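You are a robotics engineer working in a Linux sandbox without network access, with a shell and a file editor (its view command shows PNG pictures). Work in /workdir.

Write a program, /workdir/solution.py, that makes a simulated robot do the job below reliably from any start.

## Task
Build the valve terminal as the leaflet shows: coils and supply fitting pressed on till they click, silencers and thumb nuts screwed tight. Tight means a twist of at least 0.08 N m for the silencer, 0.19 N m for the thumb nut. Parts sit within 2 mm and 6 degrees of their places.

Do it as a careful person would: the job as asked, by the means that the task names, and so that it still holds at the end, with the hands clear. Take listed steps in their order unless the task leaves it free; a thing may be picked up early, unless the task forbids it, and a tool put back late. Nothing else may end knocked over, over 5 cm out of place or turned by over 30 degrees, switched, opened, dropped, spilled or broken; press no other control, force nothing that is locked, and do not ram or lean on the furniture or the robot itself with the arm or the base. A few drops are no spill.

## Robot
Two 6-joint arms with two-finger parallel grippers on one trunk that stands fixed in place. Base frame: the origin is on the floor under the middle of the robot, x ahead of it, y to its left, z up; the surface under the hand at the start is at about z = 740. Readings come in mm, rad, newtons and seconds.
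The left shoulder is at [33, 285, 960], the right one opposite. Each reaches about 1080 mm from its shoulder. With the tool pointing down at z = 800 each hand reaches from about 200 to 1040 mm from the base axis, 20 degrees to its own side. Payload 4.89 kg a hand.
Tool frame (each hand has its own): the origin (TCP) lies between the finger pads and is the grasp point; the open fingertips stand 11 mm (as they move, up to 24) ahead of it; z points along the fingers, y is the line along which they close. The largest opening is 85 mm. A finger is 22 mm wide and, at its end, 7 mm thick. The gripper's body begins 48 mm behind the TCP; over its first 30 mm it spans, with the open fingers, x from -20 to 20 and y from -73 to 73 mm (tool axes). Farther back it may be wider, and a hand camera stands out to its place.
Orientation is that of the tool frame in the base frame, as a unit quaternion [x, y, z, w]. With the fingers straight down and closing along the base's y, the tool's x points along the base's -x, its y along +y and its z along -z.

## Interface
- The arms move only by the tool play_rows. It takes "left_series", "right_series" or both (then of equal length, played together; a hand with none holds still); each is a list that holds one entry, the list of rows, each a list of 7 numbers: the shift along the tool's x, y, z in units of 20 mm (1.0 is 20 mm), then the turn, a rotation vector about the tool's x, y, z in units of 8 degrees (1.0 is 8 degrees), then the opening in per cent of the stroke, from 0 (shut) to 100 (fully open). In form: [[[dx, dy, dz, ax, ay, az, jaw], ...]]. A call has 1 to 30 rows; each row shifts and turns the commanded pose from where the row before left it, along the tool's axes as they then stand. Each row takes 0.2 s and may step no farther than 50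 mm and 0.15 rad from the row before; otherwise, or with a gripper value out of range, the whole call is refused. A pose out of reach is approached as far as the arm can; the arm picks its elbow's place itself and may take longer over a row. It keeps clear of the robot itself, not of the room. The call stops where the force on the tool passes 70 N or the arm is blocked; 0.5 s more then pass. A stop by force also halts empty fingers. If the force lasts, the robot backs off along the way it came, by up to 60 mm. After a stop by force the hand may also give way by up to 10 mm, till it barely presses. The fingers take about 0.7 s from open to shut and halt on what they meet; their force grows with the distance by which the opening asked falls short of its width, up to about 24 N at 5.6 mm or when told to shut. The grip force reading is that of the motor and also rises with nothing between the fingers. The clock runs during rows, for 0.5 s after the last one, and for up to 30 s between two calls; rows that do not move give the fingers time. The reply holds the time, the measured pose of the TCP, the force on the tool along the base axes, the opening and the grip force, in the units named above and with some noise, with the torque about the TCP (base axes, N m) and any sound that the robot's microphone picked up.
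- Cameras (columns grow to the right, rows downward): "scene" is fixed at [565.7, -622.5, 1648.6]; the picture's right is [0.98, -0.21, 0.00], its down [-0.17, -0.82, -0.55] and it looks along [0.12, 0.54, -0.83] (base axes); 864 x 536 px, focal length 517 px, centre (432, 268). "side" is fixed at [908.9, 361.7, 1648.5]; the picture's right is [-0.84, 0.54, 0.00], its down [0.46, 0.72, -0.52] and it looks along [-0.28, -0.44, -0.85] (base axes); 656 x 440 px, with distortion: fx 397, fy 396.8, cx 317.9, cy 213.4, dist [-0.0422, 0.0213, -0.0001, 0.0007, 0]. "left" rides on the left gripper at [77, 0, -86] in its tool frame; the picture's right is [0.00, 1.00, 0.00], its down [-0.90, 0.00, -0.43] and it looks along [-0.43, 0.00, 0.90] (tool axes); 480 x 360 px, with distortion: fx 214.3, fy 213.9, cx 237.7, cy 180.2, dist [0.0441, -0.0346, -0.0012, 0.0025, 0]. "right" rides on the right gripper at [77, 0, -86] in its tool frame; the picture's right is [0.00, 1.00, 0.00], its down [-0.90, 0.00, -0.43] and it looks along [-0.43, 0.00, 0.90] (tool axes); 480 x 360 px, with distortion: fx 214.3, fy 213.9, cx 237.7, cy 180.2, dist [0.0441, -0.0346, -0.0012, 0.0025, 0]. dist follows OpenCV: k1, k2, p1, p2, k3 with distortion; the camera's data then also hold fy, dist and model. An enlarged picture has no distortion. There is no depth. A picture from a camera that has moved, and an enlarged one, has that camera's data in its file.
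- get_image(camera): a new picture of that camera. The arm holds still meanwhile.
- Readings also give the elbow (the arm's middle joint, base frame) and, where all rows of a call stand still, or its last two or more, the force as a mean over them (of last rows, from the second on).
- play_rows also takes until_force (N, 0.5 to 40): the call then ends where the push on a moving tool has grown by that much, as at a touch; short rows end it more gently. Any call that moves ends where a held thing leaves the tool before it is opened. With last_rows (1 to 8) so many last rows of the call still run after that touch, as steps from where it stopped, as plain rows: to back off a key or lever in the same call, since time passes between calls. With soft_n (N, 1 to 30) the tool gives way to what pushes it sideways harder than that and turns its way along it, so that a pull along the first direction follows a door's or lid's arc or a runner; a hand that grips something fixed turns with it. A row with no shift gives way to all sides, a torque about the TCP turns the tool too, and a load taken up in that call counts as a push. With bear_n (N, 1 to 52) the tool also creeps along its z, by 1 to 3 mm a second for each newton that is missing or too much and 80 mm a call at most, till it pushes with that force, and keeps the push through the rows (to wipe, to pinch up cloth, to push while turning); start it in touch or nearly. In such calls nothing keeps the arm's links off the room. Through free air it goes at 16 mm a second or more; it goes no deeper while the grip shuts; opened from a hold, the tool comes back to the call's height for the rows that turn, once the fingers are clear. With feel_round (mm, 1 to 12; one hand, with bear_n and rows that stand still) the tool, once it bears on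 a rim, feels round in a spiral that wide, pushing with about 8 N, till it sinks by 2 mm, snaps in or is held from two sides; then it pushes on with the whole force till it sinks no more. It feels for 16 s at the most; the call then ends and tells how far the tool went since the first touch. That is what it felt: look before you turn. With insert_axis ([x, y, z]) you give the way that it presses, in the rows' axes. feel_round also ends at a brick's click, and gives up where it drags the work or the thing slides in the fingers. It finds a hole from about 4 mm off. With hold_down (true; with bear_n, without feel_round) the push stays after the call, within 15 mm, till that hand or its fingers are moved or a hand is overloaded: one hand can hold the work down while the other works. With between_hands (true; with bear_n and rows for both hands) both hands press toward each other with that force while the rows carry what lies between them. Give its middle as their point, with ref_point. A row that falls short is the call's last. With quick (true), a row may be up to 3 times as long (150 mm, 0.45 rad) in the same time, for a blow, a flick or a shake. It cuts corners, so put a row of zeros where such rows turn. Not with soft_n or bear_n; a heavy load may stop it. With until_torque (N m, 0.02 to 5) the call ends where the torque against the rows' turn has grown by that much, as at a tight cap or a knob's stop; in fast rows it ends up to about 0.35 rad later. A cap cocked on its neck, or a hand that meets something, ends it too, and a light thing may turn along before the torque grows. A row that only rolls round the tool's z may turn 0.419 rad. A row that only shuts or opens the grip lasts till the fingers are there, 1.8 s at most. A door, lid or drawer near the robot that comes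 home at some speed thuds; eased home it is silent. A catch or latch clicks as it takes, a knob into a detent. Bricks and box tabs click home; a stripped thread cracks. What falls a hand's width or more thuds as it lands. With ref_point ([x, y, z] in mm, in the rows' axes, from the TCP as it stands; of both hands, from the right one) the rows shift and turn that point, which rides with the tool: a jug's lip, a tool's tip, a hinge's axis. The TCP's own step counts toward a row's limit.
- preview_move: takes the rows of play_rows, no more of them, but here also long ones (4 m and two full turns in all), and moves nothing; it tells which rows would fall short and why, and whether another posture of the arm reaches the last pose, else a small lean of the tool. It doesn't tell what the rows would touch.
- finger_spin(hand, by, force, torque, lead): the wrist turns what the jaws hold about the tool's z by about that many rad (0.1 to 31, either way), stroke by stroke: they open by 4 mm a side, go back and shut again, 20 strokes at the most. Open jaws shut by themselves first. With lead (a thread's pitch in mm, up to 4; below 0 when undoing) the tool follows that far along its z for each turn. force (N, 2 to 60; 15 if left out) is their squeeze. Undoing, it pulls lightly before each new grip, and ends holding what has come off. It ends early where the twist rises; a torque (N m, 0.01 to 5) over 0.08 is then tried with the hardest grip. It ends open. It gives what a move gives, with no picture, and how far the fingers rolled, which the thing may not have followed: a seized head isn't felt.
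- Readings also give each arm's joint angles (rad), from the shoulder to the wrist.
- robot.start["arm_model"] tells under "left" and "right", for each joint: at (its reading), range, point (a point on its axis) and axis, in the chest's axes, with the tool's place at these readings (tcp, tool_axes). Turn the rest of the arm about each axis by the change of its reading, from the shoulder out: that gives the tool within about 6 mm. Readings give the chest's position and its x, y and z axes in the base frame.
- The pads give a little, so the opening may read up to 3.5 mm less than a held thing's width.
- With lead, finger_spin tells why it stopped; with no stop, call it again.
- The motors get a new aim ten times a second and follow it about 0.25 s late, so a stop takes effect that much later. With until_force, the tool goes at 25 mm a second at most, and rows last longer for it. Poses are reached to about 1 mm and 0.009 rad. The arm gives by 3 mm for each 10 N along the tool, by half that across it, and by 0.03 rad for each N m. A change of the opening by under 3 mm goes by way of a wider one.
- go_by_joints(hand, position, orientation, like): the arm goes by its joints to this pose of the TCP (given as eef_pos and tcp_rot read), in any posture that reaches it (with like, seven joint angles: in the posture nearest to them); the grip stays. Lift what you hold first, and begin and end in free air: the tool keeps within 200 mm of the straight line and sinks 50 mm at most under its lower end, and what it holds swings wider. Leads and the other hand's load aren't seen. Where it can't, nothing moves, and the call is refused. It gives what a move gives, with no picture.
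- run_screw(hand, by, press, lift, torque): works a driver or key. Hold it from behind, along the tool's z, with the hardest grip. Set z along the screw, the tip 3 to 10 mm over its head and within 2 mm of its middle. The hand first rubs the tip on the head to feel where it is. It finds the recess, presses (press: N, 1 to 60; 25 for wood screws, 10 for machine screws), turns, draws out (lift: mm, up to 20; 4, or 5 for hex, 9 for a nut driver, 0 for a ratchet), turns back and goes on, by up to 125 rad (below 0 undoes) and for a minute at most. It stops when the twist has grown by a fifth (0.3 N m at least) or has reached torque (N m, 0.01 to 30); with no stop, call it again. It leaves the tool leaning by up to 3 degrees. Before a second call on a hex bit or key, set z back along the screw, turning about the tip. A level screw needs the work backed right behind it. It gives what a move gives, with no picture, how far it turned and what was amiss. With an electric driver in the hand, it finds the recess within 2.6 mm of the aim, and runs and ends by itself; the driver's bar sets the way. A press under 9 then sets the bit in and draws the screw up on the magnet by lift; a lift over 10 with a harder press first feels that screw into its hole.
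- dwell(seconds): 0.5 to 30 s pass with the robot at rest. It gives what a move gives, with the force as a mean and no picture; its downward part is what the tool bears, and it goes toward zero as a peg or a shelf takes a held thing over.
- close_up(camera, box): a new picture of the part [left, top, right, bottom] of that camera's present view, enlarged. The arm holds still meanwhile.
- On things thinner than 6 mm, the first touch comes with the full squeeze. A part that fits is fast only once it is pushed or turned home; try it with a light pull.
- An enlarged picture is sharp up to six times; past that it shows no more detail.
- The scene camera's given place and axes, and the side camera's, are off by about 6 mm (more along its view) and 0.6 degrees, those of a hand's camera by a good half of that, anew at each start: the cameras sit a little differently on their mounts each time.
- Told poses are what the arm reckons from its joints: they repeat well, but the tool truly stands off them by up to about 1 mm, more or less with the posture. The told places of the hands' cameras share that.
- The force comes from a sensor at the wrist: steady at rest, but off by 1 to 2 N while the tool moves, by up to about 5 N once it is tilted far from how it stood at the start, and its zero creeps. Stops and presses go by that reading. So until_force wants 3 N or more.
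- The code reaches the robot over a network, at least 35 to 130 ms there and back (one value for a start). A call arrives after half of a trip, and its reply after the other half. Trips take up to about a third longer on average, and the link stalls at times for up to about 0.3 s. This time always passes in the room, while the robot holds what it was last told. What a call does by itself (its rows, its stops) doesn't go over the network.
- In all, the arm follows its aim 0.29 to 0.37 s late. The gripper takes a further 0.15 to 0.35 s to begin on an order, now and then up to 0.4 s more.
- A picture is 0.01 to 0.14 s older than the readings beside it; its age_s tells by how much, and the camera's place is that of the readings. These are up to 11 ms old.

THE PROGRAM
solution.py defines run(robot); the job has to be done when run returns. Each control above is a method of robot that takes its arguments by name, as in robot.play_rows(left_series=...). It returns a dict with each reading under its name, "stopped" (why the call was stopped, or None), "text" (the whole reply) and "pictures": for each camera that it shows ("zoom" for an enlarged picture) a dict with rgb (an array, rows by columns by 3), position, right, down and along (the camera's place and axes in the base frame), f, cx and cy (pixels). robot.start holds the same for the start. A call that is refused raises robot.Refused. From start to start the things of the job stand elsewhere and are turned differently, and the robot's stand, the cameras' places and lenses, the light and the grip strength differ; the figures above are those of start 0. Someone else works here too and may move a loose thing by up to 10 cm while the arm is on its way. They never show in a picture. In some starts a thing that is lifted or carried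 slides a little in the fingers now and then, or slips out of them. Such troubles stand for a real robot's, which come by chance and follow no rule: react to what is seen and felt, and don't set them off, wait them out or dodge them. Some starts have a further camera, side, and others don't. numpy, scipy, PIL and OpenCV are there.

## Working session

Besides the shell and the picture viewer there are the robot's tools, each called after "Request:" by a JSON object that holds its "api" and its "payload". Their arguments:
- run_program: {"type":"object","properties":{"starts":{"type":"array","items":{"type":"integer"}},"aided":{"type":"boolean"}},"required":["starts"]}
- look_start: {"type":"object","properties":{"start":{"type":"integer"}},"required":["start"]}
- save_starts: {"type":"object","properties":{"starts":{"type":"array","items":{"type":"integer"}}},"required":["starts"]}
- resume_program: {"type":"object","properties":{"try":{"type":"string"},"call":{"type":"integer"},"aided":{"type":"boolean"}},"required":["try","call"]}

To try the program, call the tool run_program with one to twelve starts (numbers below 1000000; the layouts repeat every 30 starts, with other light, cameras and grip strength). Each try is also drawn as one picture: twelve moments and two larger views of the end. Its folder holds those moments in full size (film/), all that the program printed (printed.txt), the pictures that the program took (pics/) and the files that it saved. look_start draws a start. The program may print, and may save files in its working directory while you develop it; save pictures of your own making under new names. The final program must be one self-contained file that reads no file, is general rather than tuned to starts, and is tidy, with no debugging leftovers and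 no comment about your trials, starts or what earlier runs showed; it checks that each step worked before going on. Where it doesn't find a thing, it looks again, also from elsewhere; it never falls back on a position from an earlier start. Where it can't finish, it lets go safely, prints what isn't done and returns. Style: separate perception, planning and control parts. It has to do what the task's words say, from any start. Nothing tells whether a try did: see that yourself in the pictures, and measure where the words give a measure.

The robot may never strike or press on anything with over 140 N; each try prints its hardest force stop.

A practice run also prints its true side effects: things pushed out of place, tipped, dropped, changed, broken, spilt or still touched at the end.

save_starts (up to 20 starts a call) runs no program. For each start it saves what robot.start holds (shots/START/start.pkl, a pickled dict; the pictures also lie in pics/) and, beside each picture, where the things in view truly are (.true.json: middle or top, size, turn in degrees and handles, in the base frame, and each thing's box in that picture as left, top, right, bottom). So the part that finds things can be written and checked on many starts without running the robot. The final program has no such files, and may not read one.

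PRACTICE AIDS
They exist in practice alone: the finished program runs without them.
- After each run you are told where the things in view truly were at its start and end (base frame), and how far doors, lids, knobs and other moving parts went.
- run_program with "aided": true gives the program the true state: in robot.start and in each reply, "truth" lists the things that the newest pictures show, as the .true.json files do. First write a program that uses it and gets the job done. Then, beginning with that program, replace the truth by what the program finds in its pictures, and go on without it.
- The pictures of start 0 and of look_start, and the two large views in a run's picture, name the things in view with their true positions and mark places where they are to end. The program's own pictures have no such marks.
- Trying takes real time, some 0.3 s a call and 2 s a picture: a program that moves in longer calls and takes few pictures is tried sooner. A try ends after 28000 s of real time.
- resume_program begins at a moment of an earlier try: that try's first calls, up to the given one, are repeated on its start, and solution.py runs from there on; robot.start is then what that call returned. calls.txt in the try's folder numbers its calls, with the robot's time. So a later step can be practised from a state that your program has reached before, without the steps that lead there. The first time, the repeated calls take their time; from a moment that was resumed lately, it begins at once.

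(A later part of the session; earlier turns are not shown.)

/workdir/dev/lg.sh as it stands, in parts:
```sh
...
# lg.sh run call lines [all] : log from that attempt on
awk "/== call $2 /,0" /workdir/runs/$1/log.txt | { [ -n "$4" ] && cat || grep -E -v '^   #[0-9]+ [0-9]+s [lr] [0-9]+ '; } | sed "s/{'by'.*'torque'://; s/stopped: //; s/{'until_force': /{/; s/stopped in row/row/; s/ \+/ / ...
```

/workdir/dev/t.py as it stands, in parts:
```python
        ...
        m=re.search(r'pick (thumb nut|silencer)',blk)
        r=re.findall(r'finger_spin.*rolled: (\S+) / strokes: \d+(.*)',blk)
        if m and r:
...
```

```bash
cd /workdir/dev; f() { sed "s/{'by'.*'torque'://; s/the twist at the wrist rose.*/rose/; s/finger_spin//; s/, 'lead': 1.0}//; s/{'until_force': /{/; s/stopped.*row/row/; s/ \+/ /g" | cut -c1-120; }; grep -B18 "#419 " ../runs/037_start226/log.txt | f; grep -h "^in thumb nut\|^in silencer" ../runs/02[2-9]*/log.txt ../runs/03[347]*/log.txt | sed 's/\[ */[/' | awk '{k=$2; z=$(NF-2); sub(/\]/,"",z); if (z=="") z=$(NF-3); printf "%s %.1f\n", k, int(z*2+.5)/2}' | sort -k1,1 -k2n | uniq -c | tr '\n' ';'; cd ../runs/037_start226; ls d08*.jpg | tr '\n' ' '
```

```text
look d83 thumb nut[671. -95. 751.]t0s0.70 moved [ 0.2 -1. 0. -0. 0. 16.3] True
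pick thumb nut left final w 24.5 38.5 lean 0 cost 1 
 #403 964s l 4 [670.1 -95.3 810.2] F [ 0.7 -1.3 0.1] Tz 0.04 w 38.4 
 #404 965s l 5 {8} [670.6 -94.2 797.6] F [ 0.7 -1.5 0. ] Tz 0.03 w 38.4 
 #405 966s l 2 [670.8 -95.9 797.6] F [ 0.3 -1.7 0.1] Tz 0.01 w 38.4 
 #406 968s l 2 [670.3 -95.6 797.9] F [ 0.2 -1.6 0. ] Tz 0.01 w 38.4 
 #407 970s l 10 {5} [670.9 -96. 773.4] F [ 0.1 -1.7 0.7] Tz 0.03 w 38.4 
 #408 972s l 1 [670.1 -95.1 773.2] F [-0.1 -1.6 0.4] Tz 0.03 w 24.7 
 #409 974s l 4 {25} [669.9 -95.1 803.4] F [ 0.3 -1.6 -0.6] Tz 0.02 w 24.7 
 #410 977s l 12 [770.5 144. 862.9] F [ 0.1 -1.5 -0.3] Tz 0.01 w 24.7 
 #411 978s l 3 {8} [770.6 143.7 856.7] F [ 0.6 -1.8 -0.5] Tz 0.01 w 24.7 
hold d84 [ 0.2 -0.1 0. 0. 0.8 -2.8] True 0.72
base d85 [ 0.4 0.5 -0. -0. 0. 0.2] 0.65
 #414 981s l 3 [770.2 144.5 850.4] F [ 0.4 -2.1 2.4] Tz 0.01 w 24.7 
 #415 982s l 2 [770.6 144.9 850.4] F [-0.1 -2.2 3.1] Tz 0.03 w 24.7 
 #416 983s l 2 [770.6 144.8 850.4] F [-0.3 -1.6 4.7] Tz 0.03 w 24.7 
 #417 984s l 2 [770.8 144.7 850.3] F [-0.2 -1.3 6.4] Tz 0.04 w 24.7 
 #418 985s l 14 {4} [771.2 144.4 848.7] F [ 0.2 -1.6 -0.4] Tz 0.03 w 24.7 row 5: FORCE
 #419 987s l 13 {5} [770. 145. 845.8] F [-0.1 -1.7 0.3] Tz 0.02 w 24.7 row 5: FORCE
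      4 silencer 2.0;     25 silencer 2.5;     89 silencer 3.0;     54 silencer 3.5;     16 silencer 4.0;      2 silencer 4.5;      2 silencer 5.5;      1 silencer 7.5;      4 silencer 9.0;      1 silencer 9.5;      1 silencer 10.5;      1 silencer 12.5;      8 thumb 6.0;     57 thumb 6.5;     74 thumb 7.0;     31 thumb 7.5;      9 thumb 8.0;      2 thumb 8.5;      1 thumb 9.0;      3 thumb 9.5;      2 thumb 10.0;      1 thumb 13.0;      3 thumb 13.5;      2 thumb 14.0;      2 thumb 14.5;      3 thumb 15.0;      2 thumb 15.5;      1 thumb 16.0;d080_base.jpg d081_base.jpg d082_done.jpg d083_look.jpg d084_hold.jpg d085_base.jpg d086_base.jpg d087_done.jpg d088_look.jpg d089_hold.jpg 
```

```bash
cd /workdir; ls; ls dev dev/src; wc -l dev/src/*; cat dev/src/6_job.py
```

```text
dev
pics
runs
shots
solution.py
start0
v
dev:
a.txt
all.py
b.txt
base0.py
collect.py
data.py
dims.py
dims2.py
e.py
e1.py
ed.py
exp1.py
exp2.py
exp3.py
exp4.py
g1.py
g10.py
g11.py
g12.py
g13.py
g2.py
g3.py
g4.py
g5.py
g6.py
g7.py
g8.py
g9.py
geo.py
hooks.py
lg.sh
log.py
m1.py
mc1.txt
mc2.txt
mk.sh
mont.py
showviews.py
solution_028.py
src
src_010
src_014
src_022
src_028
src_033
sum.sh
sv.py
t.py
t1.py
t181.py
t2.py
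tbar.py
tbar2.py
tbar3.py
tcal.py
tconf.py
tfind.py
thold.py
thold2.py
tleaf.py
tmc.py
tmc2.py
tplan.py
tq.py
truth.py
tstray.py
tsurv.py

dev/src:
1_geometry.py
2a_body.py
2b_models.py
3a_fit.py
3b_calib.py
3c_find.py
4a_reach.py
4b_plan.py
5_control.py
6_job.py
   112 dev/src/1_geometry.py
   154 dev/src/2a_body.py
   169 dev/src/2b_models.py
   192 dev/src/3a_fit.py
    82 dev/src/3b_calib.py
   465 dev/src/3c_find.py
    62 dev/src/4a_reach.py
   302 dev/src/4b_plan.py
   134 dev/src/5_control.py
   672 dev/src/6_job.py
  2344 total
# ======================================================================
# JOB
# ======================================================================

@dataclass(eq=False)
class Seat:
    """place: the part's pose in the manifold's frame. entry: how far above that it meets its pins, stem or port.
    play: how far above it the part may stop when it has gone on. lean: how far the tool may lean, in degrees.
    torque: the twist that counts as tight."""
    kind: Kind
    place: np.ndarray
    entry: float
    play: float
    lean: float
    snaps: bool = False
    torque: float = 0.0


ATTEMPTS = 16
THREAD_PITCH = 1.0

# Degrees by which a thread is started before the fingers first open.
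FIRST_TURN = 140

# How much more twist than needed is asked for, call by call: less and less, as the pads may slip before it is reached.
TORQUE_MARGINS = (0.055, 0.055, 0.055, 0.03, 0.03, 0.015, 0.01, 0.01, 0.005, 0.002)

# Where to try, along and across the pads, when a part stands on the rim of its seat.
HOPS = sorted(grid(np.arange(-3, 4) * 1.2, np.arange(-2, 3) * 1.2), key=lambda hop: np.hypot(hop[0], 1.3 * hop[1]))


def leaflet_steps(valve_order):
    """The seats of each step."""
    return [[Seat(SUPPLY_FITTING, shift(*SUPPLY_PORT, -0.5), 7, 3.5, 21, snaps=True),
             *(Seat(SILENCERS, shift(*port, -0.5), 7, 4.8, 2, torque=0.08) for port in EXHAUST_PORTS)],
            [Seat(SEAL_PLATES, shift(0, y, 0), PIN_TOP, 2.5, 31) for y in STATIONS],
            [Seat(VALVES[paint], shift(VALVE_X, y, 5), PIN_TOP - 5, 2.2, 31)
             for paint, y in zip(valve_order, STATIONS)],
            [Seat(COILS, shift(VALVE_X + STEM_X, y, 5 + STEM_FOOT), STEM_TOP - STEM_FOOT, 6, 21, snaps=True)
             for y in STATIONS],
            [Seat(CLAMP_BAR, shift(STUDS[0][0], 0, 35), STUD_TOP - 35, 4.5, 11)],
            [Seat(THUMB_NUTS, shift(*stud, 41), STUD_TOP - 41, 10, 2, torque=0.19) for stud in STUDS]]


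class Cell:
    """Both arms at the bench: moves one at a time and keeps the world up to date by looking."""

    def __init__(self, robot):
        self.arms = [Arm(robot, "right"), Arm(robot, "left")]
        self.world = None
        self.leads = []     # what earlier searches came up with

    def travel(self, arm, pose, opening=None, held=None):
        """Takes the arm to the pose, with the part that it holds, once the other arm is out of the way."""
        for other in self.arms:
            if other is not arm and pose is not arm.home:
                self.park(other)
        load = apply(inverse(arm.tool) @ held.pose, held.kind.body.skin) if held else np.empty((0, 3))
        arm.jaw = arm.jaw if opening is None else opening
        poses = route(arm.kinematics, self.world.relief(held), arm.aim, pose, max(arm.jaw, arm.opening), load)
        if poses is None:
            raise Trouble(f"there is no free way for the {arm.hand} hand")
        arm.follow(poses)
        if poses[-1][2, 3] > pose[2, 3] + 0.5:
            arm.go(pose, 4, until_force=8)

    def park(self, arm):
        if norm(arm.aim[:3, 3] - arm.home[:3, 3]) > 20:
            if self.world:
                self.travel(arm, arm.home)
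            else:
                arm.go(arm.home)

    def visit(self, arm, target, distance, yaw=0, slant=14, aside=14):
        """Brings the arm's camera to where it sees the target. Tells whether there is such a place."""
        pose = viewpoint(arm.kinematics, self.world.relief(), target, distance, yaw, slant, aside)
        if pose is not None:
            self.travel(arm, pose, FULL_OPENING)
        return pose is not None

    def find_workplace(self):
        """Finds the manifold and the leaflet from high above."""
        arm = self.arms[0]
        self.park(self.arms[1])
        for x, y in ((720, 0), (820, -100), (620, -100), (720, 100), (720, -250), (520, 0)):
            arm.go(shift(x, y, 1060) @ pointing_down(0, 4))
            bench = grid(np.arange(x - 140, x + 200, 10), np.arange(y - 280, y + 281, 10), [BENCH_Z])
            view = arm.photograph(bench)
            arm.camera.balance(view, bench)
            manifold = find_manifold(view)
            for aside in (0, -80, 80) if manifold is not None else ():
                arm.go(arm.kinematics.pulled_in(bench_under(manifold) @ shift(20, aside, 320) @ pointing_down(0, 28)))
                view = arm.photograph(apply(manifold, grid((120, 380), (-400, 400), (-24, 100))))
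                leaflet = find_leaflet(view, bench_under(manifold))
                if leaflet is not None:
                    self.world = World(manifold, leaflet)
                    manifold = self.calibrate(arm)
                    self.world = World(manifold, fit_leaflet(view, [leaflet])[0])
                    return
        raise Trouble("the manifold and its leaflet weren't found")

    def calibrate(self, arm):
        """Learns how the arm's camera sits and sees. Returns the manifold's pose."""
        manifold, views = self.world.manifold, []
        for more_yaw in (0, 35, 18):
            for yaw, slant, aside, y in ((0, 30, 5, 0), (-75, 20, 10, 60), (75, 20, 10, -60), (-150, 10, 15, 0)):
                y, yaw = y * arm.side, (yaw + more_yaw) * arm.side
                if self.visit(arm, apply(manifold, (0, y, 0)), 250, yaw, slant, aside):
                    span = (y - 100, y + 100) if y else (-157, 157)
                    if not views:
                        bench = apply(self.world.bench, grid(range(-200, 140, 10), range(-280, 281, 10), [0]))
                        arm.camera.balance(arm.photograph(bench), bench)
                    views.append(arm.photograph(apply(manifold, grid((-35, 45), span, [0])), 8))
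            self.visit(arm, apply(self.world.bench, (125 - 2 * more_yaw, 330 * arm.side, 0)), 340)
            pad_view = arm.photograph(apply(arm.tool, grid((-11, 11), (-50, 50), (0, 12))), 10)
            pose = calibrate(arm.camera, views, manifold, pad_view)
            if pose is not None:
                return pose
            arm.camera.mount = CAMERA_MOUNT
        raise Trouble(f"the {arm.hand} camera's pictures don't match the manifold")

    def read_leaflet(self):
        arm, leaflet = self.arms[0], self.world.leaflet
        for distance, yaw in ((380, 0), (300, 20), (300, -20)):
            if self.visit(arm, apply(leaflet, (90, 0, 0)), distance, yaw, 45, 10):
                order = read_valve_order([arm.photograph(apply(leaflet, np.c_[places, np.zeros(4)]), 30)
                                          for places in LEAFLET_VALVES], leaflet)
                if order:
                    return order
        raise Trouble("the leaflet couldn't be read")

    def sweep(self, arm, offset=0):
        """Views of the arm's half of the workstation."""
        bench, views = self.world.bench, []
        for x, y in ((125, 330), (125, 110), (-115, 110), (-115, 330)):
            x, y = x + offset, (y + offset) * arm.side
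            if self.visit(arm, apply(bench, (x, y, 0)), 340):
                views += [arm.photograph(apply(bench, grid((x - 130, x + 130), (at - 165, at + 165), [0])))
                          for at in (y - 125, y + 125)]
        return views

    def survey(self):
        """Finds everything, with a second look at what is in doubt. Returns the steps that the leaflet shows."""
        self.find_workplace()
        views = self.sweep(self.arms[0])
        steps = leaflet_steps(self.read_leaflet())
        self.calibrate(self.arms[1])
        views += self.sweep(self.arms[1])
        kinds, world = [seat.kind for step in steps for seat in step], self.world
        world.parts = [Part(kind, world.bench, known=False) for kind in kinds]
        for seen in find_parts(views, kinds, world.fixed, world.bench):
            world.take_in(seen)
        for doubtful in [part for part in world.parts if part.known and not part.sure]:
            doubtful.known = False
            self.review(doubtful.middle)
            doubtful.known = True
        return steps

    def review(self, point, yaws=(-50, 50), distance=270):
        """Looks round the point from two sides and brings the parts there up to date. Returns the views."""
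        world, point = self.world, np.array([*point[:2], BENCH_Z + 10])
        arm = min(self.arms, key=lambda a: norm(a.kinematics.base - point) + 0.3 * norm(a.aim[:3, 3] - point))
        views = [arm.photograph(point[None], distance - 140) for yaw in yaws if self.visit(arm, point, distance, yaw)]
        for part in world.parts:
            others = world.things(part)
            if part.known and not part.fast and in_sight(part, views, others) > 1:
                seen = (verify if part.seated else refine)(part.kind, part.pose, views, others)
                part.known = seen.score > POSSIBLE
                if seen.sure and not (part.seated and norm(seen.middle - part.middle) < 5):
                    part.update(seen)
        missing = [part.kind for part in world.parts if not part.known]
        for seen in find_parts(views, missing, world.things(), world.bench):
            if seen.score > seen.kind.sure + 0.05:
                world.take_in(seen)
        return views

    def scour(self, part):
        """Yields views round where the part last was; then, unless it plainly shows there, of the whole bench."""
        places = sorted(apply(self.world.bench, grid((-130, 20, 170), range(-360, 361, 180), [0])),
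                        key=lambda place: norm(place - part.middle))
        yield self.review(part.middle)
        yield from [self.review(place) for place in places if not part.known]

    def false_leads(self, kind):
        """What has been taken for a part of that kind again and again, to no avail."""
        leads = [lead for lead in self.leads if lead.kind is kind][-6:]
        return [lead.placed for lead in leads if sum(norm(other.middle - lead.middle) < 12 for other in leads) > 2]

    def search(self, part, goal):
        """Looks for a part that isn't known, however it may lie, and looks closer at what may be it."""
        guesses, sightings = [part.pose, goal], [Part(part.kind, part.pose)]

        def sighted(views):
            if not part.known:
                known = self.world.things() + self.false_leads(part.kind)
                sightings.append(find_stray(views, part.kind, guesses, known, self.world.bench))
            return part.known or sightings[-1].sure

        for views in self.scour(part):
            if sighted(views):
                break
            first = sightings[-1]
            if first.score > LIKELY or len(sightings) == 2:
                guesses.append(first.pose)
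                if sighted(self.review((first if first.score > LIKELY else part).middle, (-100, 0, 100), 240)):
                    break
                second = sightings[-1]
                if norm(first.middle - second.middle) < 5 and min(first.score, second.score) > part.kind.sure - 0.1:
                    break
        best = max(sightings, key=lambda seen: seen.score)
        if not part.known and best.score > LIKELY:
            part.update(best)
            self.leads.append(best)

    def portray(self, arm, body, pose):
        """Views of a part that lies under the hand. One view doesn't tell how high the bar's ends are,
        so it is seen from either side, and from far enough for both ends to show."""
        corners = apply(pose, body.corners)
        if body is not BAR:
            return [arm.photograph(corners, 12)]
        over, across, views = raised(arm.aim, 50) @ shift(25), unit(np.cross(pose[:3, 1], UP)), []
        for offset in (-55, 55):
            self.travel(arm, arm.kinematics.pulled_in(shift(*offset * across) @ over), FULL_OPENING)
            views.append(arm.photograph(corners, 25))
        return views

    def look_at(self, arm, part):
        """Measures the part under the hand anew. Tells whether it is still there."""
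        views, others = self.portray(arm, *part.placed), self.world.things(part)
        seen = refine(part.kind, part.pose, views, others, (6, 4, 2, 1, 0.6))
        if seen.score < part.kind.sure + 0.1:
            again = recognise(Spot(0, views[0], views[0].project(part.middle), part.middle), views, [part.kind], others)
            if again and again.score > seen.score + 0.05 and not clashes(again, others, views[0].eye):
                seen = again
        if part.kind is CLAMP_BAR:
            seen = refine_bar(seen, views, others)
        if seen.score > LIKELY:
            part.update(seen)
        part.known = seen.score > LIKELY or (seen.score > POSSIBLE and part.sure)
        return part.known

    def locate(self, arm, things, point):
        """How these things lie off their known poses for this arm, as it stands, near that point."""
        view, whole = arm.photograph(point[None], 75), joined(things)
        others = [other for other in self.world.things() if not any(other.pose is thing.pose for thing in things)]
        pose, score = fit(*whole, [view], (3, 3, 0.3, 0.002, 0.002, 0.01), (3, 1.5, 0.8, 0.5), others)
        return pose @ inverse(whole.pose) if score > LIKELY else np.eye(4)


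class Planner:
    """Decides which part is moved next, and how."""

    def __init__(self, world, arms, steps):
        self.world, self.arms, self.seats, self.built = world, arms, list(itertools.chain(*steps)), {}
        self.stops = []     # (part, point) for each time that a part was put down on the bench

    def open_seats(self):
        return [seat for seat in self.seats if seat not in self.built]

    def loose(self):
        return [part for part in self.world.parts if part.known and part not in self.built.values()]

    def goal(self, seat):
        return self.world.manifold @ seat.place

    def last_seat(self, kind):
        return [seat for seat in self.seats if seat.kind is kind][-1]

    def is_in(self, part, seat):
        """Whether the part sits on the seat, fastened or not."""
        error = min((step_between(self.goal(seat), pose) for pose in variants(part.kind, part.pose)),
< truncated lines 371-447 >
...laced) < 20 and self.aside(other):
                    return other, partial(self.aside, other)
        parts[0].known = False
        raise Trouble(f"no hand can get at the {seat.kind.name}")

    def gets_hemmed_in(self, part):
        """Whether the valves and coils, once built in, would stand in the way of grasping this part."""
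        ground = self.world.ground
        now, later = (reachable_grasps(part, relief, self.arms)
                      for relief in (ground, self.finished(ground, before=self.last_seat(CLAMP_BAR))))
        return bool(part.known and now and (not later or later[0][0] > now[0][0] + 15) and self.aside(part))


class Job:
    """Builds the terminal seat by seat."""

    def __init__(self, robot):
        self.robot, self.cell, self.planner = robot, Cell(robot), None
        self.part = None    # the part that is being handled
        self.hold = None    # its pose in the tool's frame while it is held

    @property
    def world(self):
        return self.cell.world

    def approach(self, plan):
        """Brings a hand over the part and plans its transfer from what the hand sees there."""
        transfer = plan()
        for _ in range(4):
            if not transfer:
                break
            arm, expected = transfer.arm, self.part.middle
            over = arm.kinematics.pulled_in(raised(transfer.grasp.tool, 55))
            self.cell.travel(arm, over, max(transfer.grasp.opening, 45))
            if not self.cell.look_at(arm, self.part):
                raise Trouble(f"the {self.part.kind.name} isn't where it was")
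            earlier, transfer = transfer, plan()
            if not (transfer or earlier.final) and norm(self.part.middle - expected) < 3:
                return earlier
            change = step_between(earlier.grasp.tool, transfer.grasp.tool) if transfer else None
            if transfer and transfer.arm is arm and norm(change[:3]) < 15 and norm(change[3:]) < 0.3:
                return transfer
        if not transfer:
            raise Trouble(f"there is no way to grasp the {self.part.kind.name}")
        return transfer

    def grasp(self, arm, grasp):
        name = self.part.kind.name
        self.cell.travel(arm, raised(grasp.tool, 25), grasp.opening)
        arm.trim(raised(grasp.tool, 25))
        if arm.lower(arm.aim[2, 3] - grasp.tool[2, 3], 5, 2.5):
            if arm.tool[2, 3] - grasp.tool[2, 3] > 2.5:
                raise Trouble(f"the fingers met something beside the {name}")
            arm.lift(1)
        hold = shift(0, -apply(inverse(arm.tool), grasp.tool[:3, 3])[1], 0) @ inverse(arm.tool) @ grasp.pose
        arm.set_jaw(0)
        if not -4 < arm.opening - grasp.width < 3 and (grasp.exact or not arm.holding):
            arm.set_jaw(grasp.opening)
            raise Trouble(f"the fingers missed the {name}")
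        self.hold = hold

    def drag(self, arm, start, end):
        """Presses the shut fingertips on the part and draws it along."""
        self.cell.travel(arm, raised(start, 25), 0)
        arm.trim(raised(start, 25))
        if not arm.lower(30, 4) or arm.tool[2, 3] - start[2, 3] > 8:
            raise Trouble(f"the fingertips didn't come down on the {self.part.kind.name}")
        way = shift(*(end - start)[:2, 3])
        arm.play([arm.aim] * 5 + arm.kinematics.line(arm.aim, way @ arm.aim, 3.2), bear_n=10, until_force=25)
        self.part.pose, arm.aim = way @ self.part.pose, arm.tool
        arm.lift(50)
        self.cell.review(self.part.middle)

    def take_up(self, arm, height):
        """Lifts the hand, and lets go of what it holds if that doesn't come."""
        try:
            arm.lift(height, until_force=25)
        except Trouble:
            if arm.held_back and self.hold is not None:
                self.let_go(arm, 4)
            raise

    def check_hold(self, arm):
        self.part.pose = arm.tool @ self.hold
        if not arm.holding:
            raise Trouble(f"the {self.part.kind.name} slipped out")

    def carry(self, arm, pose):
        """Takes the held part to that pose and sees how it then sits in the fingers. Tells whether that is clear."""
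        body = self.part.kind.body
        self.check_hold(arm)
        self.cell.travel(arm, pose @ inverse(self.hold), held=self.part)
        self.check_hold(arm)
        self.hold, clear = measure_hold(body, self.hold, arm.photograph(apply(self.part.pose, body.corners), 6))
        self.check_hold(arm)
        return clear

    def let_go(self, arm, wider):
        self.part.pose, self.hold = arm.tool @ self.hold, None
        arm.set_jaw(arm.opening + wider)
        arm.lift(50)

    def set_down(self, arm, target):
        """Puts the held part on the bench."""
        self.carry(arm, raised(target, 15))
        tool = raised(target, 15) @ inverse(self.hold)
        if tilt(tool) > 115 and reaches(arm.kinematics, self.world.relief(self.part), raised(tool, -10)):
            arm.go(tool)
        arm.lower(25, 4)
        self.let_go(arm, 8)

    def aim(self, arm, seat, target):
        """The pose of the tool that puts the held part in its seat, from what the hand sees just above it."""
        clear = self.carry(arm, raised(target, seat.entry + 10))
        tool = self.cell.locate(arm, self.planner.base(seat), target[:3, 3]) @ target @ inverse(self.hold)
        if not (clear and self.world.relief(self.part).clears(raised(tool, 1.5), arm.opening, 1) and
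                arm.kinematics.spare(raised(tool, seat.entry)) > 0):
            raise Trouble(f"the {seat.kind.name} has slid too far in the fingers")
        return tool

    def feel_in(self, arm, seat, tool, hops):
        """Lowers the part onto its seat; where it stands on the rim, lifts it and tries close by.
        A rim that is met too high shows that the part has slid down in the fingers. Tells whether it has gone on."""
        across, rims = unit(tool[:3, 1] * (1, 1, 0)), []
        for x, y in hops:
            slid_down = np.clip(min(sorted(rims)[-2:], default=0) - seat.entry - 0.7, 0, 1.5)
            start = shift(*(x * np.cross(across, UP) + y * across)) @ raised(tool, seat.entry + 3)
            arm.follow([raised(arm.aim, max(0, start[2, 3] - arm.aim[2, 3])), *arm.kinematics.line(arm.aim, start, 40)])
            arm.trim(start)
            for force in (4, 5, 7, 9):
                before = arm.tool[2, 3] - tool[2, 3]
                arm.lower(before + 5, force)
                self.check_hold(arm)
                height = arm.tool[2, 3] - tool[2, 3]
                if height < seat.play + slid_down or arm.clicked:
                    return True
                if before - height < 0.5 and height > seat.entry - 2.5:
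                    rims.append(height)
                    break
        return False

    def put_on(self, arm, seat, target):
        """Puts the held part on its seat. Returns its pose when it is all the way home."""
        self.take_up(arm, 30)
        for count in (5, 15):
            tool = self.aim(arm, seat, target)
            if self.feel_in(arm, seat, tool, HOPS[:count]):
                return tool @ self.hold
        raise Trouble(f"the {seat.kind.name} didn't go onto its seat")

    def press_home(self, arm, home):
        """Presses the part on till it clicks: in the grip, and if need be with the fingertips from above."""
        for force in (8, 14):
            if not arm.clicked:
                arm.lower(10, force, 1.0)
        self.let_go(arm, 4)
        if not arm.clicked:
            top = apply(home, (0, 0, self.part.kind.body.high[:, 2].max()))
            touching = make_pose(top, arm.aim[:3, :3]) @ shift(0, 0, -tip_reach(0))
            arm.set_jaw(0)
            arm.go(raised(touching, 12))
            arm.lower(35, 35, 1.0)
            gap = arm.tool[2, 3] - touching[2, 3]
            arm.lift(45)
            arm.set_jaw(45)
            if not arm.clicked and abs(gap) > 1.2:
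                raise Trouble(f"the {self.part.kind.name} didn't click")

    def screw_tight(self, arm, seat, home, grip_height):
        """Turns the part till it is tight, and once more from a fresh grip to be sure of it.
        A part that only spins is left in the grip, to be taken off again."""
        width, tight = arm.opening, 0
        for margin in TORQUE_MARGINS:
            height = np.clip(arm.tool[2, 3], grip_height + 1, grip_height + 3)
            upright = shift(*home[:2, 3], height) @ pointing_down(heading(-arm.tool[:3, 0]))
            error = step_between(arm.tool, upright)
            if arm.jaw > 0 or norm(error[:3]) > 1.5 or norm(error[3:]) > 0.04:
                arm.set_jaw(width + 8)
                arm.go(upright)
                arm.trim(upright)
            tight += arm.spin(31, seat.torque + margin, THREAD_PITCH) > seat.torque
            if tight == 2 or arm.opening < width:
                break
        self.hold = inverse(arm.tool) @ home
        if not tight:
            arm.set_jaw(0)
            raise Trouble(f"the {seat.kind.name} didn't get tight")
        self.let_go(arm, 3)

    def build_in(self, arm, grasp, seat, target):
        """Grasps the part, puts it on its seat unless it stands there already, and fastens it."""
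        home = shift(*self.part.pose[:2, 3], target[2, 3])
        self.grasp(arm, grasp)
        arm.sounds = ""
        if not self.planner.is_in(self.part, seat):
            home = self.put_on(arm, seat, target)
            if seat.torque:
                arm.twist(home[:3, 3], FIRST_TURN, 6)
        for part in self.planner.built.values():
            part.fast = part.fast or bool(gap_between(Placed(seat.kind.body, target), part.placed) < 2)
        if seat.snaps:
            self.press_home(arm, home)
        elif seat.torque:
            self.screw_tight(arm, seat, home, carried(grasp, target)[2, 3])
        else:
            self.let_go(arm, 4)

    def confirm(self, arm, seat):
        """Checks by sight that the part sits in its place."""
        part, goal = self.part, self.planner.goal(seat)
        offset = self.cell.locate(arm, self.planner.base(seat), goal[:3, 3])
        seen = verify(part.kind, offset @ goal, self.cell.portray(arm, part.kind.body, goal), self.world.things(part))
        part.pose, part.known = inverse(offset) @ seen.pose, seen.score > part.kind.sure - 0.12
        if not self.planner.is_in(part, seat):
            raise Trouble(f"the {part.kind.name} isn't in its place")
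        part.pose, part.seated, part.fast = goal, True, bool(seat.snaps or seat.torque)
        self.planner.built[seat] = part

    def move(self, part, plan, seat=None):
        """Carries out one transfer: onto the seat, or to another place on the bench."""
        self.part = part
        arm, grasp, target, final, _ = self.approach(plan)
        if not grasp.width:
            self.drag(arm, grasp.tool, carried(grasp, target))
        elif not final:
            self.grasp(arm, grasp)
            self.take_up(arm, 30)
            self.set_down(arm, target)
            self.planner.stops.append((part, part.middle))
        else:
            if seat.snaps or seat.torque or not self.planner.is_in(part, seat):
                self.build_in(arm, grasp, seat, target)
            self.confirm(arm, seat)

    def working_arm(self):
        return max(self.cell.arms, key=lambda arm: norm(arm.aim[:3, 3] - arm.home[:3, 3]))

    def empty_hand(self):
        """Gets the working hand clear, and puts down what it holds."""
        arm = self.working_arm()
        if arm.aim[2, 3] < BENCH_Z + 130:
            self.take_up(arm, 40)
        if self.hold is None:
            return
        self.part.pose = arm.tool @ self.hold
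        if not arm.holding:
            self.part.known, self.hold = False, None
            return
        relief = self.world.relief(self.part)
        spots = relay_spots(self.part, arm.tool, self.planner.finished(relief), [arm], self.world.bench)
        spots = [(spot, cost) for spot, cost in spots if norm((spot - self.part.middle)[:2]) > 50]
        target = plan_set_down(self.part, self.hold, arm, spots, relief)
        if target is None:
            arm.lower(arm.aim[2, 3] - BENCH_Z, 4, 2.5)
            self.let_go(arm, 4)
        else:
            self.set_down(arm, target)

    def recover(self):
        """Empties the hand and looks how things stand where the trouble was."""
        place, planner = self.working_arm().tool[:3, 3], self.planner
        self.empty_hand()
        if self.part and not self.part.known:
            self.cell.search(self.part, planner.goal(planner.open_seats()[0]))
        elif self.part:
            self.cell.review(place)
        planner.built = {seat: part for seat, part in planner.built.items() if part.known and part.seated}

    def attempt(self, action):
        """Tries the action once, and recovers from any trouble that it meets."""
        self.part = None
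        for step in [action] + [self.recover] * 4:
            try:
                return step()
            except (Trouble, self.robot.Refused) as trouble:
                print(f"Trouble: {trouble}")
        raise Lost("the hand can't get clear")

    def advance(self, seat):
        for part in self.world.parts:
            if part.kind is seat.kind and not part.known:
                self.cell.search(part, self.planner.goal(seat))
        self.move(*self.planner.choose(seat), seat)

    def make_room(self):
        for part in self.planner.loose():
            for _ in range(3):
                if self.planner.gets_hemmed_in(part):
                    self.attempt(partial(self.move, part, partial(self.planner.aside, part)))

    def build(self):
        steps = self.cell.survey()
        self.planner = Planner(self.world, self.cell.arms, steps)
        self.fill_seats(first_valve=steps[2][0])

    def fill_seats(self, first_valve):
        tries = Counter()
        while self.planner.open_seats():
            seat = self.planner.open_seats()[0]
            if seat is first_valve and not tries[seat]:
                self.make_room()
            tries[seat] += 1
            if tries[seat] > ATTEMPTS:
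                raise Lost(f"too many tries with the {seat.kind.name} have failed")
            self.attempt(partial(self.advance, seat))

    def finish(self):
        """Leaves both hands empty and clear, and says what isn't done."""
        for action in (self.empty_hand, *(partial(self.cell.park, arm) for arm in self.cell.arms)):
            try:
                action()
            except (Trouble, self.robot.Refused) as trouble:
                print(f"While clearing up: {trouble}")
        missing = [seat.kind.name for seat in self.planner.open_seats()] if self.planner else ["everything"]
        print(f"Not done: {', '.join(missing)}." if missing else "The valve terminal is built.")


def run(robot):
    job = Job(robot)
    try:
        job.build()
    except (Trouble, Lost, robot.Refused) as trouble:
        print(f"Giving up: {trouble}")
    finally:
        job.finish()
```

```bash
cd /workdir; sed -n 232,320p dev/src/6_job.py
```

```text
            again = recognise(Spot(0, views[0], views[0].project(part.middle), part.middle), views, [part.kind], others)
            if again and again.score > seen.score + 0.05 and not clashes(again, others, views[0].eye):
                seen = again
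        if part.kind is CLAMP_BAR:
            seen = refine_bar(seen, views, others)
        if seen.score > LIKELY:
            part.update(seen)
        part.known = seen.score > LIKELY or (seen.score > POSSIBLE and part.sure)
        return part.known

    def locate(self, arm, things, point):
        """How these things lie off their known poses for this arm, as it stands, near that point."""
        view, whole = arm.photograph(point[None], 75), joined(things)
        others = [other for other in self.world.things() if not any(other.pose is thing.pose for thing in things)]
        pose, score = fit(*whole, [view], (3, 3, 0.3, 0.002, 0.002, 0.01), (3, 1.5, 0.8, 0.5), others)
        return pose @ inverse(whole.pose) if score > LIKELY else np.eye(4)


class Planner:
    """Decides which part is moved next, and how."""

    def __init__(self, world, arms, steps):
        self.world, self.arms, self.seats, self.built = world, arms, list(itertools.chain(*steps)), {}
        self.stops = []     # (part, point) for each time that a part was put down on the bench

    def open_seats(self):
        return [seat for seat in self.seats if seat not in self.built]

    def loose(self):
        return [part for part in self.world.parts if part.known and part not in self.built.values()]

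    def goal(self, seat):
        return self.world.manifold @ seat.place

    def last_seat(self, kind):
        return [seat for seat in self.seats if seat.kind is kind][-1]

    def is_in(self, part, seat):
        """Whether the part sits on the seat, fastened or not."""
        error = min((step_between(self.goal(seat), pose) for pose in variants(part.kind, part.pose)),
                    key=lambda step: norm(step[3:]))
        return (part.known and norm(error[:2]) < 3 and abs(error[2]) < seat.play + 0.7 and
                norm(error[3:]) < np.radians(12 if seat.snaps or seat.torque else 4))

    def base(self, seat):
        """What shows where the seat is: a coil's own valve, or else the manifold with the parts nearby."""
        point = self.goal(seat)[:3, 3]
        near = sorted(self.built.values(), key=lambda part: norm(part.middle - point))
        if seat.kind is COILS:
            return [part.placed for part in near if part.kind.body not in (COIL, PLATE)][:1]
        return [self.world.fixed[0], *(part.placed for part in near if norm(part.middle - point) < 90)]

    def finished(self, relief, before=None):
        """The relief with the terminal built up to that seat."""
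        seats = itertools.takewhile(lambda seat: seat is not before, self.seats)
        return Relief(self.world.bench, [Placed(seat.kind.body, self.goal(seat)) for seat in seats], relief)

    def direct(self, part, seat):
        return plan_direct(part, self.goal(seat), self.world.relief(part), self.arms, seat.lean)

    def is_dead_end(self, part, spot):
        return sum(other is part and norm(point - spot) < 50 for other, point in self.stops) > 2

    def relay(self, part, seat, least_way=0):
        """A transfer to a free spot that stays free and from which the part can be built in."""
        relief, goal = self.world.relief(part), self.goal(seat)
        spots = relay_spots(part, goal, self.finished(relief), self.arms, self.world.bench)
        spots = [(spot, cost) for spot, cost in spots
                 if norm(spot - part.middle) > least_way and not self.is_dead_end(part, spot)]
        later = self.finished(relief, before=seat)
        return plan_relay(part, spots, relief, self.arms,
                          lambda there: plan_direct(there, goal, later, self.arms, seat.lean))

    def onward(self, part, seat):
        return self.direct(part, seat) or self.relay(part, seat)

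    def drag(self, part, seat):
        return self.onward(part, seat) or plan_drag(part, self.world, self.arms)

    def aside(self, part):
        return self.relay(part, self.last_seat(part.kind), least_way=60)

    def neighbours(self, part):
        return sorted(self.loose(), key=lambda other: norm(other.middle - part.middle))[1:5]

    def obstacles(self, part):
        """The loose parts that keep the fingers from this one."""
        def free(without):
            return reachable_grasps(part, self.world.relief(part, *without), self.arms, rough=True)
```

```bash
cd /workdir; cat dev/src/5_control.py; cat dev/hooks.py; cat dev/lg.sh; cat dev/sum.sh; cat dev/mk.sh
```

```text
# ======================================================================
# CONTROL
# ======================================================================

class Trouble(Exception):
    """A step didn't work as planned."""


class Lost(Exception):
    """The job can't be finished."""


class Arm:
    """One arm with its gripper and its camera."""

    def __init__(self, robot, hand):
        self.robot, self.hand, self.reply = robot, hand, robot.start
        self.kinematics, self.camera = Kinematics(robot.start, hand), Camera()
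        self.lens = robot.start["pictures"][hand]
        self.aim, self.jaw, self.sounds = self.tool, FULL_OPENING, ""
        self.side = np.sign(self.kinematics.base[1])
        self.home = shift(450, 520 * self.side, 1050) @ pointing_down()

    @property
    def tool(self):
        axes = Rotation.from_quat(self.reply[f"{self.hand}_tcp_rot"]).as_matrix()
        return make_pose(self.reply[f"{self.hand}_eef_pos"], axes)

    @property
    def opening(self):
        return self.reply[f"{self.hand}_gripper_width"]

    @property
    def holding(self):
        return self.jaw == 0 and self.opening > 2.5

    @property
    def held_back(self):
        return "force" in (self.reply["stopped"] or "")

    @property
    def clicked(self):
        return "snap" in self.sounds or "click" in self.sounds

    def note(self, reply):
        self.reply = reply
        self.sounds += "".join(line for line in reply["text"].splitlines() if line.startswith("heard"))

    def rows(self, poses):
        """The rows that take the aim through these poses."""
        rows, at = [], self.aim
        for pose in poses:
            step = step_between(at, pose)
            count = int(max(norm(step[:3]) / 48, norm(step[3:]) / 0.145)) + 1
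            for _ in range(count):
                local = step.reshape(2, 3) @ at[:3, :3] / count
                rows.append([*(local[0] / 20).tolist(), *(np.degrees(local[1]) / 8).tolist(),
                             float(100 * self.jaw / FULL_OPENING)])
                at = moved(at, step / count)
        return rows

    def play(self, poses, **options):
        """Moves the aim through the poses. Returns why the move was stopped, or None."""
        rows = self.rows(poses)
        for first in range(0, len(rows), 30):
            self.note(self.robot.play_rows(**{f"{self.hand}_series": [rows[first:first + 30]]}, **options))
            if self.reply["stopped"]:
                self.aim = self.tool
                return self.reply["stopped"]
        self.aim = poses[-1]
        return None

    def follow(self, poses, **options):
        """Moves through free air and comes to rest."""
        stopped = self.play([*poses, poses[-1]], **options)
        self.aim = self.tool
        error = step_between(self.tool, poses[-1])
        if stopped or norm(error[:3]) > 8 or norm(error[3:]) > 0.06:
            raise Trouble(f"the {self.hand} hand didn't get to its place ({stopped or 'it fell short'})")

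    def go(self, pose, stride=40.0, **options):
        self.follow([self.kinematics.pulled_in(p) for p in self.kinematics.line(self.aim, pose, stride)], **options)

    def trim(self, pose):
        """Takes out what a move has left of the way to the pose."""
        for _ in range(3):
            error = step_between(self.tool, pose)
            if np.abs(error[:3]).max() < 0.6 and np.abs(error[3:]).max() < 0.006:
                break
            self.aim = self.tool
            self.play([pose, pose])
        self.aim = self.tool

    def lift(self, height, **options):
        steps = [step for step in (4, 12, 25, 45, 70, 100) if step < height - 5] + [height]
        self.follow([self.kinematics.pulled_in(raised(self.aim, step)) for step in steps], **options)

    def lower(self, depth, force, stride=1.5):
        """Goes straight down by that much, or till the push has grown by that force. Tells whether it has."""
        steps = np.linspace(0, depth, int(abs(depth) / stride) + 2)[1:]
        return bool(self.play([raised(self.aim, -step) for step in steps], until_force=force))

    def twist(self, pivot, degrees, force):
        """Turns clockwise about the vertical through the pivot, as far as the wrist goes, while bearing down."""
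        poses = (shift(*pivot) @ turn("z", -angle) @ shift(*-pivot) @ self.aim for angle in range(0, degrees, 8))
        self.play([self.aim, *itertools.takewhile(lambda pose: self.kinematics.spare(pose) > 0, poses)], bear_n=force)
        self.aim = self.tool

    def set_jaw(self, opening):
        self.jaw = float(np.clip(opening, 0, FULL_OPENING))
        self.play([self.aim])

    def spin(self, angle, torque, pitch):
        """Screws in what is between the fingers. Returns the twist that stopped it, or 0."""
        self.note(self.robot.finger_spin(hand=self.hand, by=angle, force=20, torque=torque, lead=pitch))
        self.aim, self.jaw = self.tool, self.opening
        reason = self.reply["stopped"] or ""
        slipped = re.search(r"at about (\d+\.?\d*) N m", reason)
        return torque if "rose to the torque" in reason else float(slipped[1]) if slipped else 0.0

    def photograph(self, points, margin=0.0):
        """An enlarged picture of the points and so many mm around them."""
        local = apply(inverse(self.tool @ self.camera.mount), points)
        depth = np.maximum(local[:, 2:], 20)
        pixels = local[:, :2] / depth * self.lens["f"] + (self.lens["cx"], self.lens["cy"])
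        size, border = np.array(self.lens["rgb"].shape[1::-1]), margin * self.lens["f"] / depth
        low, high = np.clip((pixels - border).min(0), 0, size), np.clip((pixels + border).max(0), 0, size)
        half = size * max(1 / 6, *((high - low) / size)) / 2
        middle = np.clip((low + high) / 2, half, size - half)
        corners = [int(round(value)) for value in (*(middle - half), *(middle + half))]
        picture = self.robot.close_up(camera=self.hand, box=corners)["pictures"]["zoom"]
        return View(picture, self.tool, self.opening, self.camera)



# ---- dev hooks ----
import builtins as _b, random
def print(*a, file=None):
    if file is None: _b.print('!!', *[str(x).replace('; the commanded pose is now the measured one', '') for x in a], file=_LOG)
    else: _b.print(*a, file=file)
_last = {}
def _wrap(owner, name, after=None, before=None):
    real = owner[name] if isinstance(owner, dict) else getattr(owner, name)
    def f(*a, **k):
        c = before(*a, **k) if before else None
        r = real(*a, **k)
        if after: after(r, c, *a, **k)
        return r
    owner.__setitem__(name, f) if isinstance(owner, dict) else setattr(owner, name, f)
def _fit(r, c, body, pose, views, *a, **k): _last.update(fit=(body, pose, r, views))
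_wrap(globals(), 'fit', _fit)
_wrap(globals(), 'verify', lambda r, c, kind, pose, *a: _last.update(refine=(pose, r)))
_wrap(Arm, 'photograph', lambda r, c, *a, **k: _last.update(view=r))
def _raw(v): return dict(rgb=v.rgb, f=v.f, centre=v.centre, tool=v.tool, opening=v.opening), (v.camera.mount, v.camera.tint, v.camera.level)
def _state(job):
    W = job.world; built = {job.planner.seats.index(s): W.parts.index(p) for s, p in job.planner.built.items()} if job.planner else {}
    return dict(M=W.manifold, L=W.leaflet, order=_last['order'], parts=[(p.kind.name, p.pose, p.score, p.known, p.fast, p.seated) for p in W.parts], built=built,
                cams=[(a.camera.mount, a.camera.tint, a.camera.level, a.jaw) for a in job.cell.arms], aims=[a.aim for a in job.cell.arms], truth=job.robot.last.get('truth'))
def _keep(tag, v, body, pose, others=(), prior=None):
    snap(tag, v, [Placed(body, pose)], others)
    name = [k.name for k in _KINDS.values() if k.body is body]
    if name: pickle.dump((*_raw(v), name, pose, prior, _state(_last['job'])), open(f'd{_N[0]:03d}_{tag}.pkl', 'wb'))
_KINDS = {k.name: k for k in [SUPPLY_FITTING, SILENCERS, SEAL_PLATES, *VALVES.values(), COILS, CLAMP_BAR, THUMB_NUTS]}
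def _s(p): return f'{p.kind.name}{p.middle.round()}t{tilt(p.pose):.0f}s{p.score:.2f}'
def _look(r, c, cell, arm, p): _keep('look', _last['view'], *p.placed, cell.world.things(p), c); log(f'look d{_N[0]}', _s(p), 'moved', sb(c, p.pose).round(1), r)
_wrap(Cell, 'look_at', _look, lambda cell, arm, p: p.pose)
def _hold(r, c, body, hold, v): _keep('hold', v, body, v.tool @ r[0], (), hold); log(f'hold d{_N[0]}', sb(hold, r[0]).round(1), r[1], fit(body, r[0], [v.from_the_hand()], (.01,) * 6, (.5,))[1])
_wrap(globals(), 'measure_hold', _hold)
def _loc(r, c, cell, arm, things, *a):
    b, p, res, vs = _last['fit']; _keep('base', vs[0], b, res[0], [o for o in cell.world.things() if not any(o.pose is t.pose for t in things)]); log(f'base d{_N[0]}', sb(p, res[0]).round(1), res[1])
_wrap(Cell, 'locate', _loc)
_confirm = Job.confirm
def _conf(job, arm, seat):
    try: return _confirm(job, arm, seat)
    finally:
        p, r = _last['refine']; _keep('done', _last['view'], *r.placed, job.world.things(job.part), p); log(f'confirm d{_N[0]}', r.kind.name, sb(p, r.pose).round(1), r.score)
Job.confirm = _conf
_wrap(Job, 'approach', lambda t, c, job, plan: log('pick', job.part.kind.name, t.arm.hand, 'final' if t.final else f'relay to {t.target[:3, 3].round()} tilt {tilt(t.target):.0f}', 'w', t.grasp.width, t.grasp.opening, 'lean', round(180 - tilt(t.grasp.tool)), 'cost', round(t.cost), '' if t.grasp.exact else 'rough'))
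_wrap(Job, 'feel_in', lambda r, c, job, arm, seat, tool, hops: log('in', seat.kind.name, r, sb(tool, arm.tool)[:3].round(1), 'calls', job.robot.n - c), lambda job, *a: job.robot.n)
def _rev(views, c, cell, point, *a):
    _N[0] += 1; pickle.dump(([_raw(v) for v in views], c[1], _state(_last['job'])), open(f'd{_N[0]:03d}_views.pkl', 'wb'))
    log(f'review d{_N[0]}', point[:2].round(), len(views), f'{_time.process_time() - c[2]:.0f}s', *[_s(p) if p.known else 'GONE ' + p.kind.name for p, (k, m) in zip(cell.world.parts, c[0]) if k != p.known or norm(m - p.middle) > 4])
_wrap(Cell, 'review', _rev, lambda cell, *a: ([(p.known, p.middle) for p in cell.world.parts], _state(_last['job']), _time.process_time()))
_wrap(globals(), 'find_stray', lambda r, c, *a: log('stray', _s(r), f'{_time.process_time() - c:.0f}s'), lambda *a: _time.process_time())
def _fp(r, c, views, wanted, *a):
    if len(wanted) == 18: pickle.dump(([_raw(v) for v in views], _state(_last['job']), None), open('d000_views.pkl', 'wb'))
_wrap(globals(), 'find_parts', _fp)
_wrap(Cell, 'survey', lambda r, c, cell: log('survey', sum(p.known for p in cell.world.parts), *[_s(p) for p in cell.world.parts if not p.sure]))
_wrap(Cell, 'calibrate', lambda r, c, cell, arm: log('calibrated', arm.hand, r[:3, 3], sb(CAMERA_MOUNT, arm.camera.mount), _last['fit'][2][1]))
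_wrap(Cell, 'read_leaflet', lambda r, c, cell: (log('order', r), _last.update(order=r)))
def _dump(job, *a):
    if not job.planner or not job.robot.n: return
    log(f'== call {job.robot.n} built {len(job.planner.built)} sim {job.robot.last["time"]:.0f}s real {_time.time() - job.robot.t0:.0f}s cpu {_time.process_time():.0f}s')
    pickle.dump(_state(job), open(f'state{job.robot.n}.pkl', 'wb'))
def _before(job, *a):
    _dump(job)
    if len(job.planner.built) >= STOP or _time.time() - job.robot.t0 > LIMIT: raise Lost('dev stop')
_wrap(Job, 'attempt', before=_before)
_wrap(Job, 'finish', before=_dump)
_wrap(Job, '__init__', lambda r, c, job, robot: _last.update(job=job))
_run = run
RESUME, STOP, LIMIT = None, 99, 5000
def run(robot):
    try: _dev(robot)
    except Exception: log('CRASH', traceback.format_exc()); _b.print('CRASH')
def _dev(robot):
    robot = Spy(robot); robot.last = robot.start
    if not RESUME: return _run(robot)
    first = pickle.load(open(f"/workdir/shots/{int(RESUME.split('start')[1].split('/')[0]) % 30}/start.pkl", 'rb'))
    robot.start = {**first, **robot.start, 'pictures': first['pictures']}
    d = pickle.load(open('/workdir/runs/' + RESUME, 'rb')); _last['order'] = d['order']
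    job = Job(robot); W = job.cell.world = World(d['M'], d['L']); steps = leaflet_steps(d['order']); job.planner = Planner(W, job.cell.arms, steps)
    W.parts = [Part(_KINDS[n], *r) for n, *r in d['parts']]; job.planner.built = {job.planner.seats[i]: W.parts[j] for i, j in d['built'].items()}
    for p in job.planner.built.values(): p.seated = True
    for a, c in zip(job.cell.arms, d['cams']): a.camera.mount, a.camera.tint, a.camera.level, a.jaw = c
    if 'experiment' in globals(): return experiment(job)
    try: job.fill_seats(steps[2][0])
    except Lost as e: print('Giving up', e)
    job.finish()
#!/bin/bash
# lg.sh run call lines [all] : log from that attempt on
awk "/== call $2 /,0" /workdir/runs/$1/log.txt | { [ -n "$4" ] && cat || grep -E -v '^   #[0-9]+ [0-9]+s [lr] [0-9]+ '; } | sed "s/{'by'.*'torque'://; s/stopped: //; s/{'until_force': /{/; s/stopped in row/row/; s/ \+/ /g; s/hand didn.t get to its place//" | cut -c1-${W:-150} | head -$3; echo
#!/bin/bash
# sum.sh NNN : troubles of each start of that run
for d in /workdir/runs/$1_start*; do echo "--- $(basename $d) $(grep == $d/log.txt | tail -1)"; awk '/^== call/{c=$3" b"$5} /^(!!|CRASH|survey)/{print c, $0}' $d/log.txt | sed 's/!! Trouble: //; s/hand didn.t get to its place (stopped in row [0-9]* ([a-z]* hand)//' | grep -v 'survey 18$' | cut -c1-150 | head -${2:-14}; done
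#!/bin/bash
# mk.sh [resume-state [stop]]
cd /workdir; cat dev/src/*.py dev/log.py dev/hooks.py > solution.py
[ -n "$1" ] && printf "RESUME = '$1'\nSTOP = ${2:-18}\n" >> solution.py
cd /tmp; python -c "import runpy; runpy.run_path('/workdir/solution.py')"; date
```

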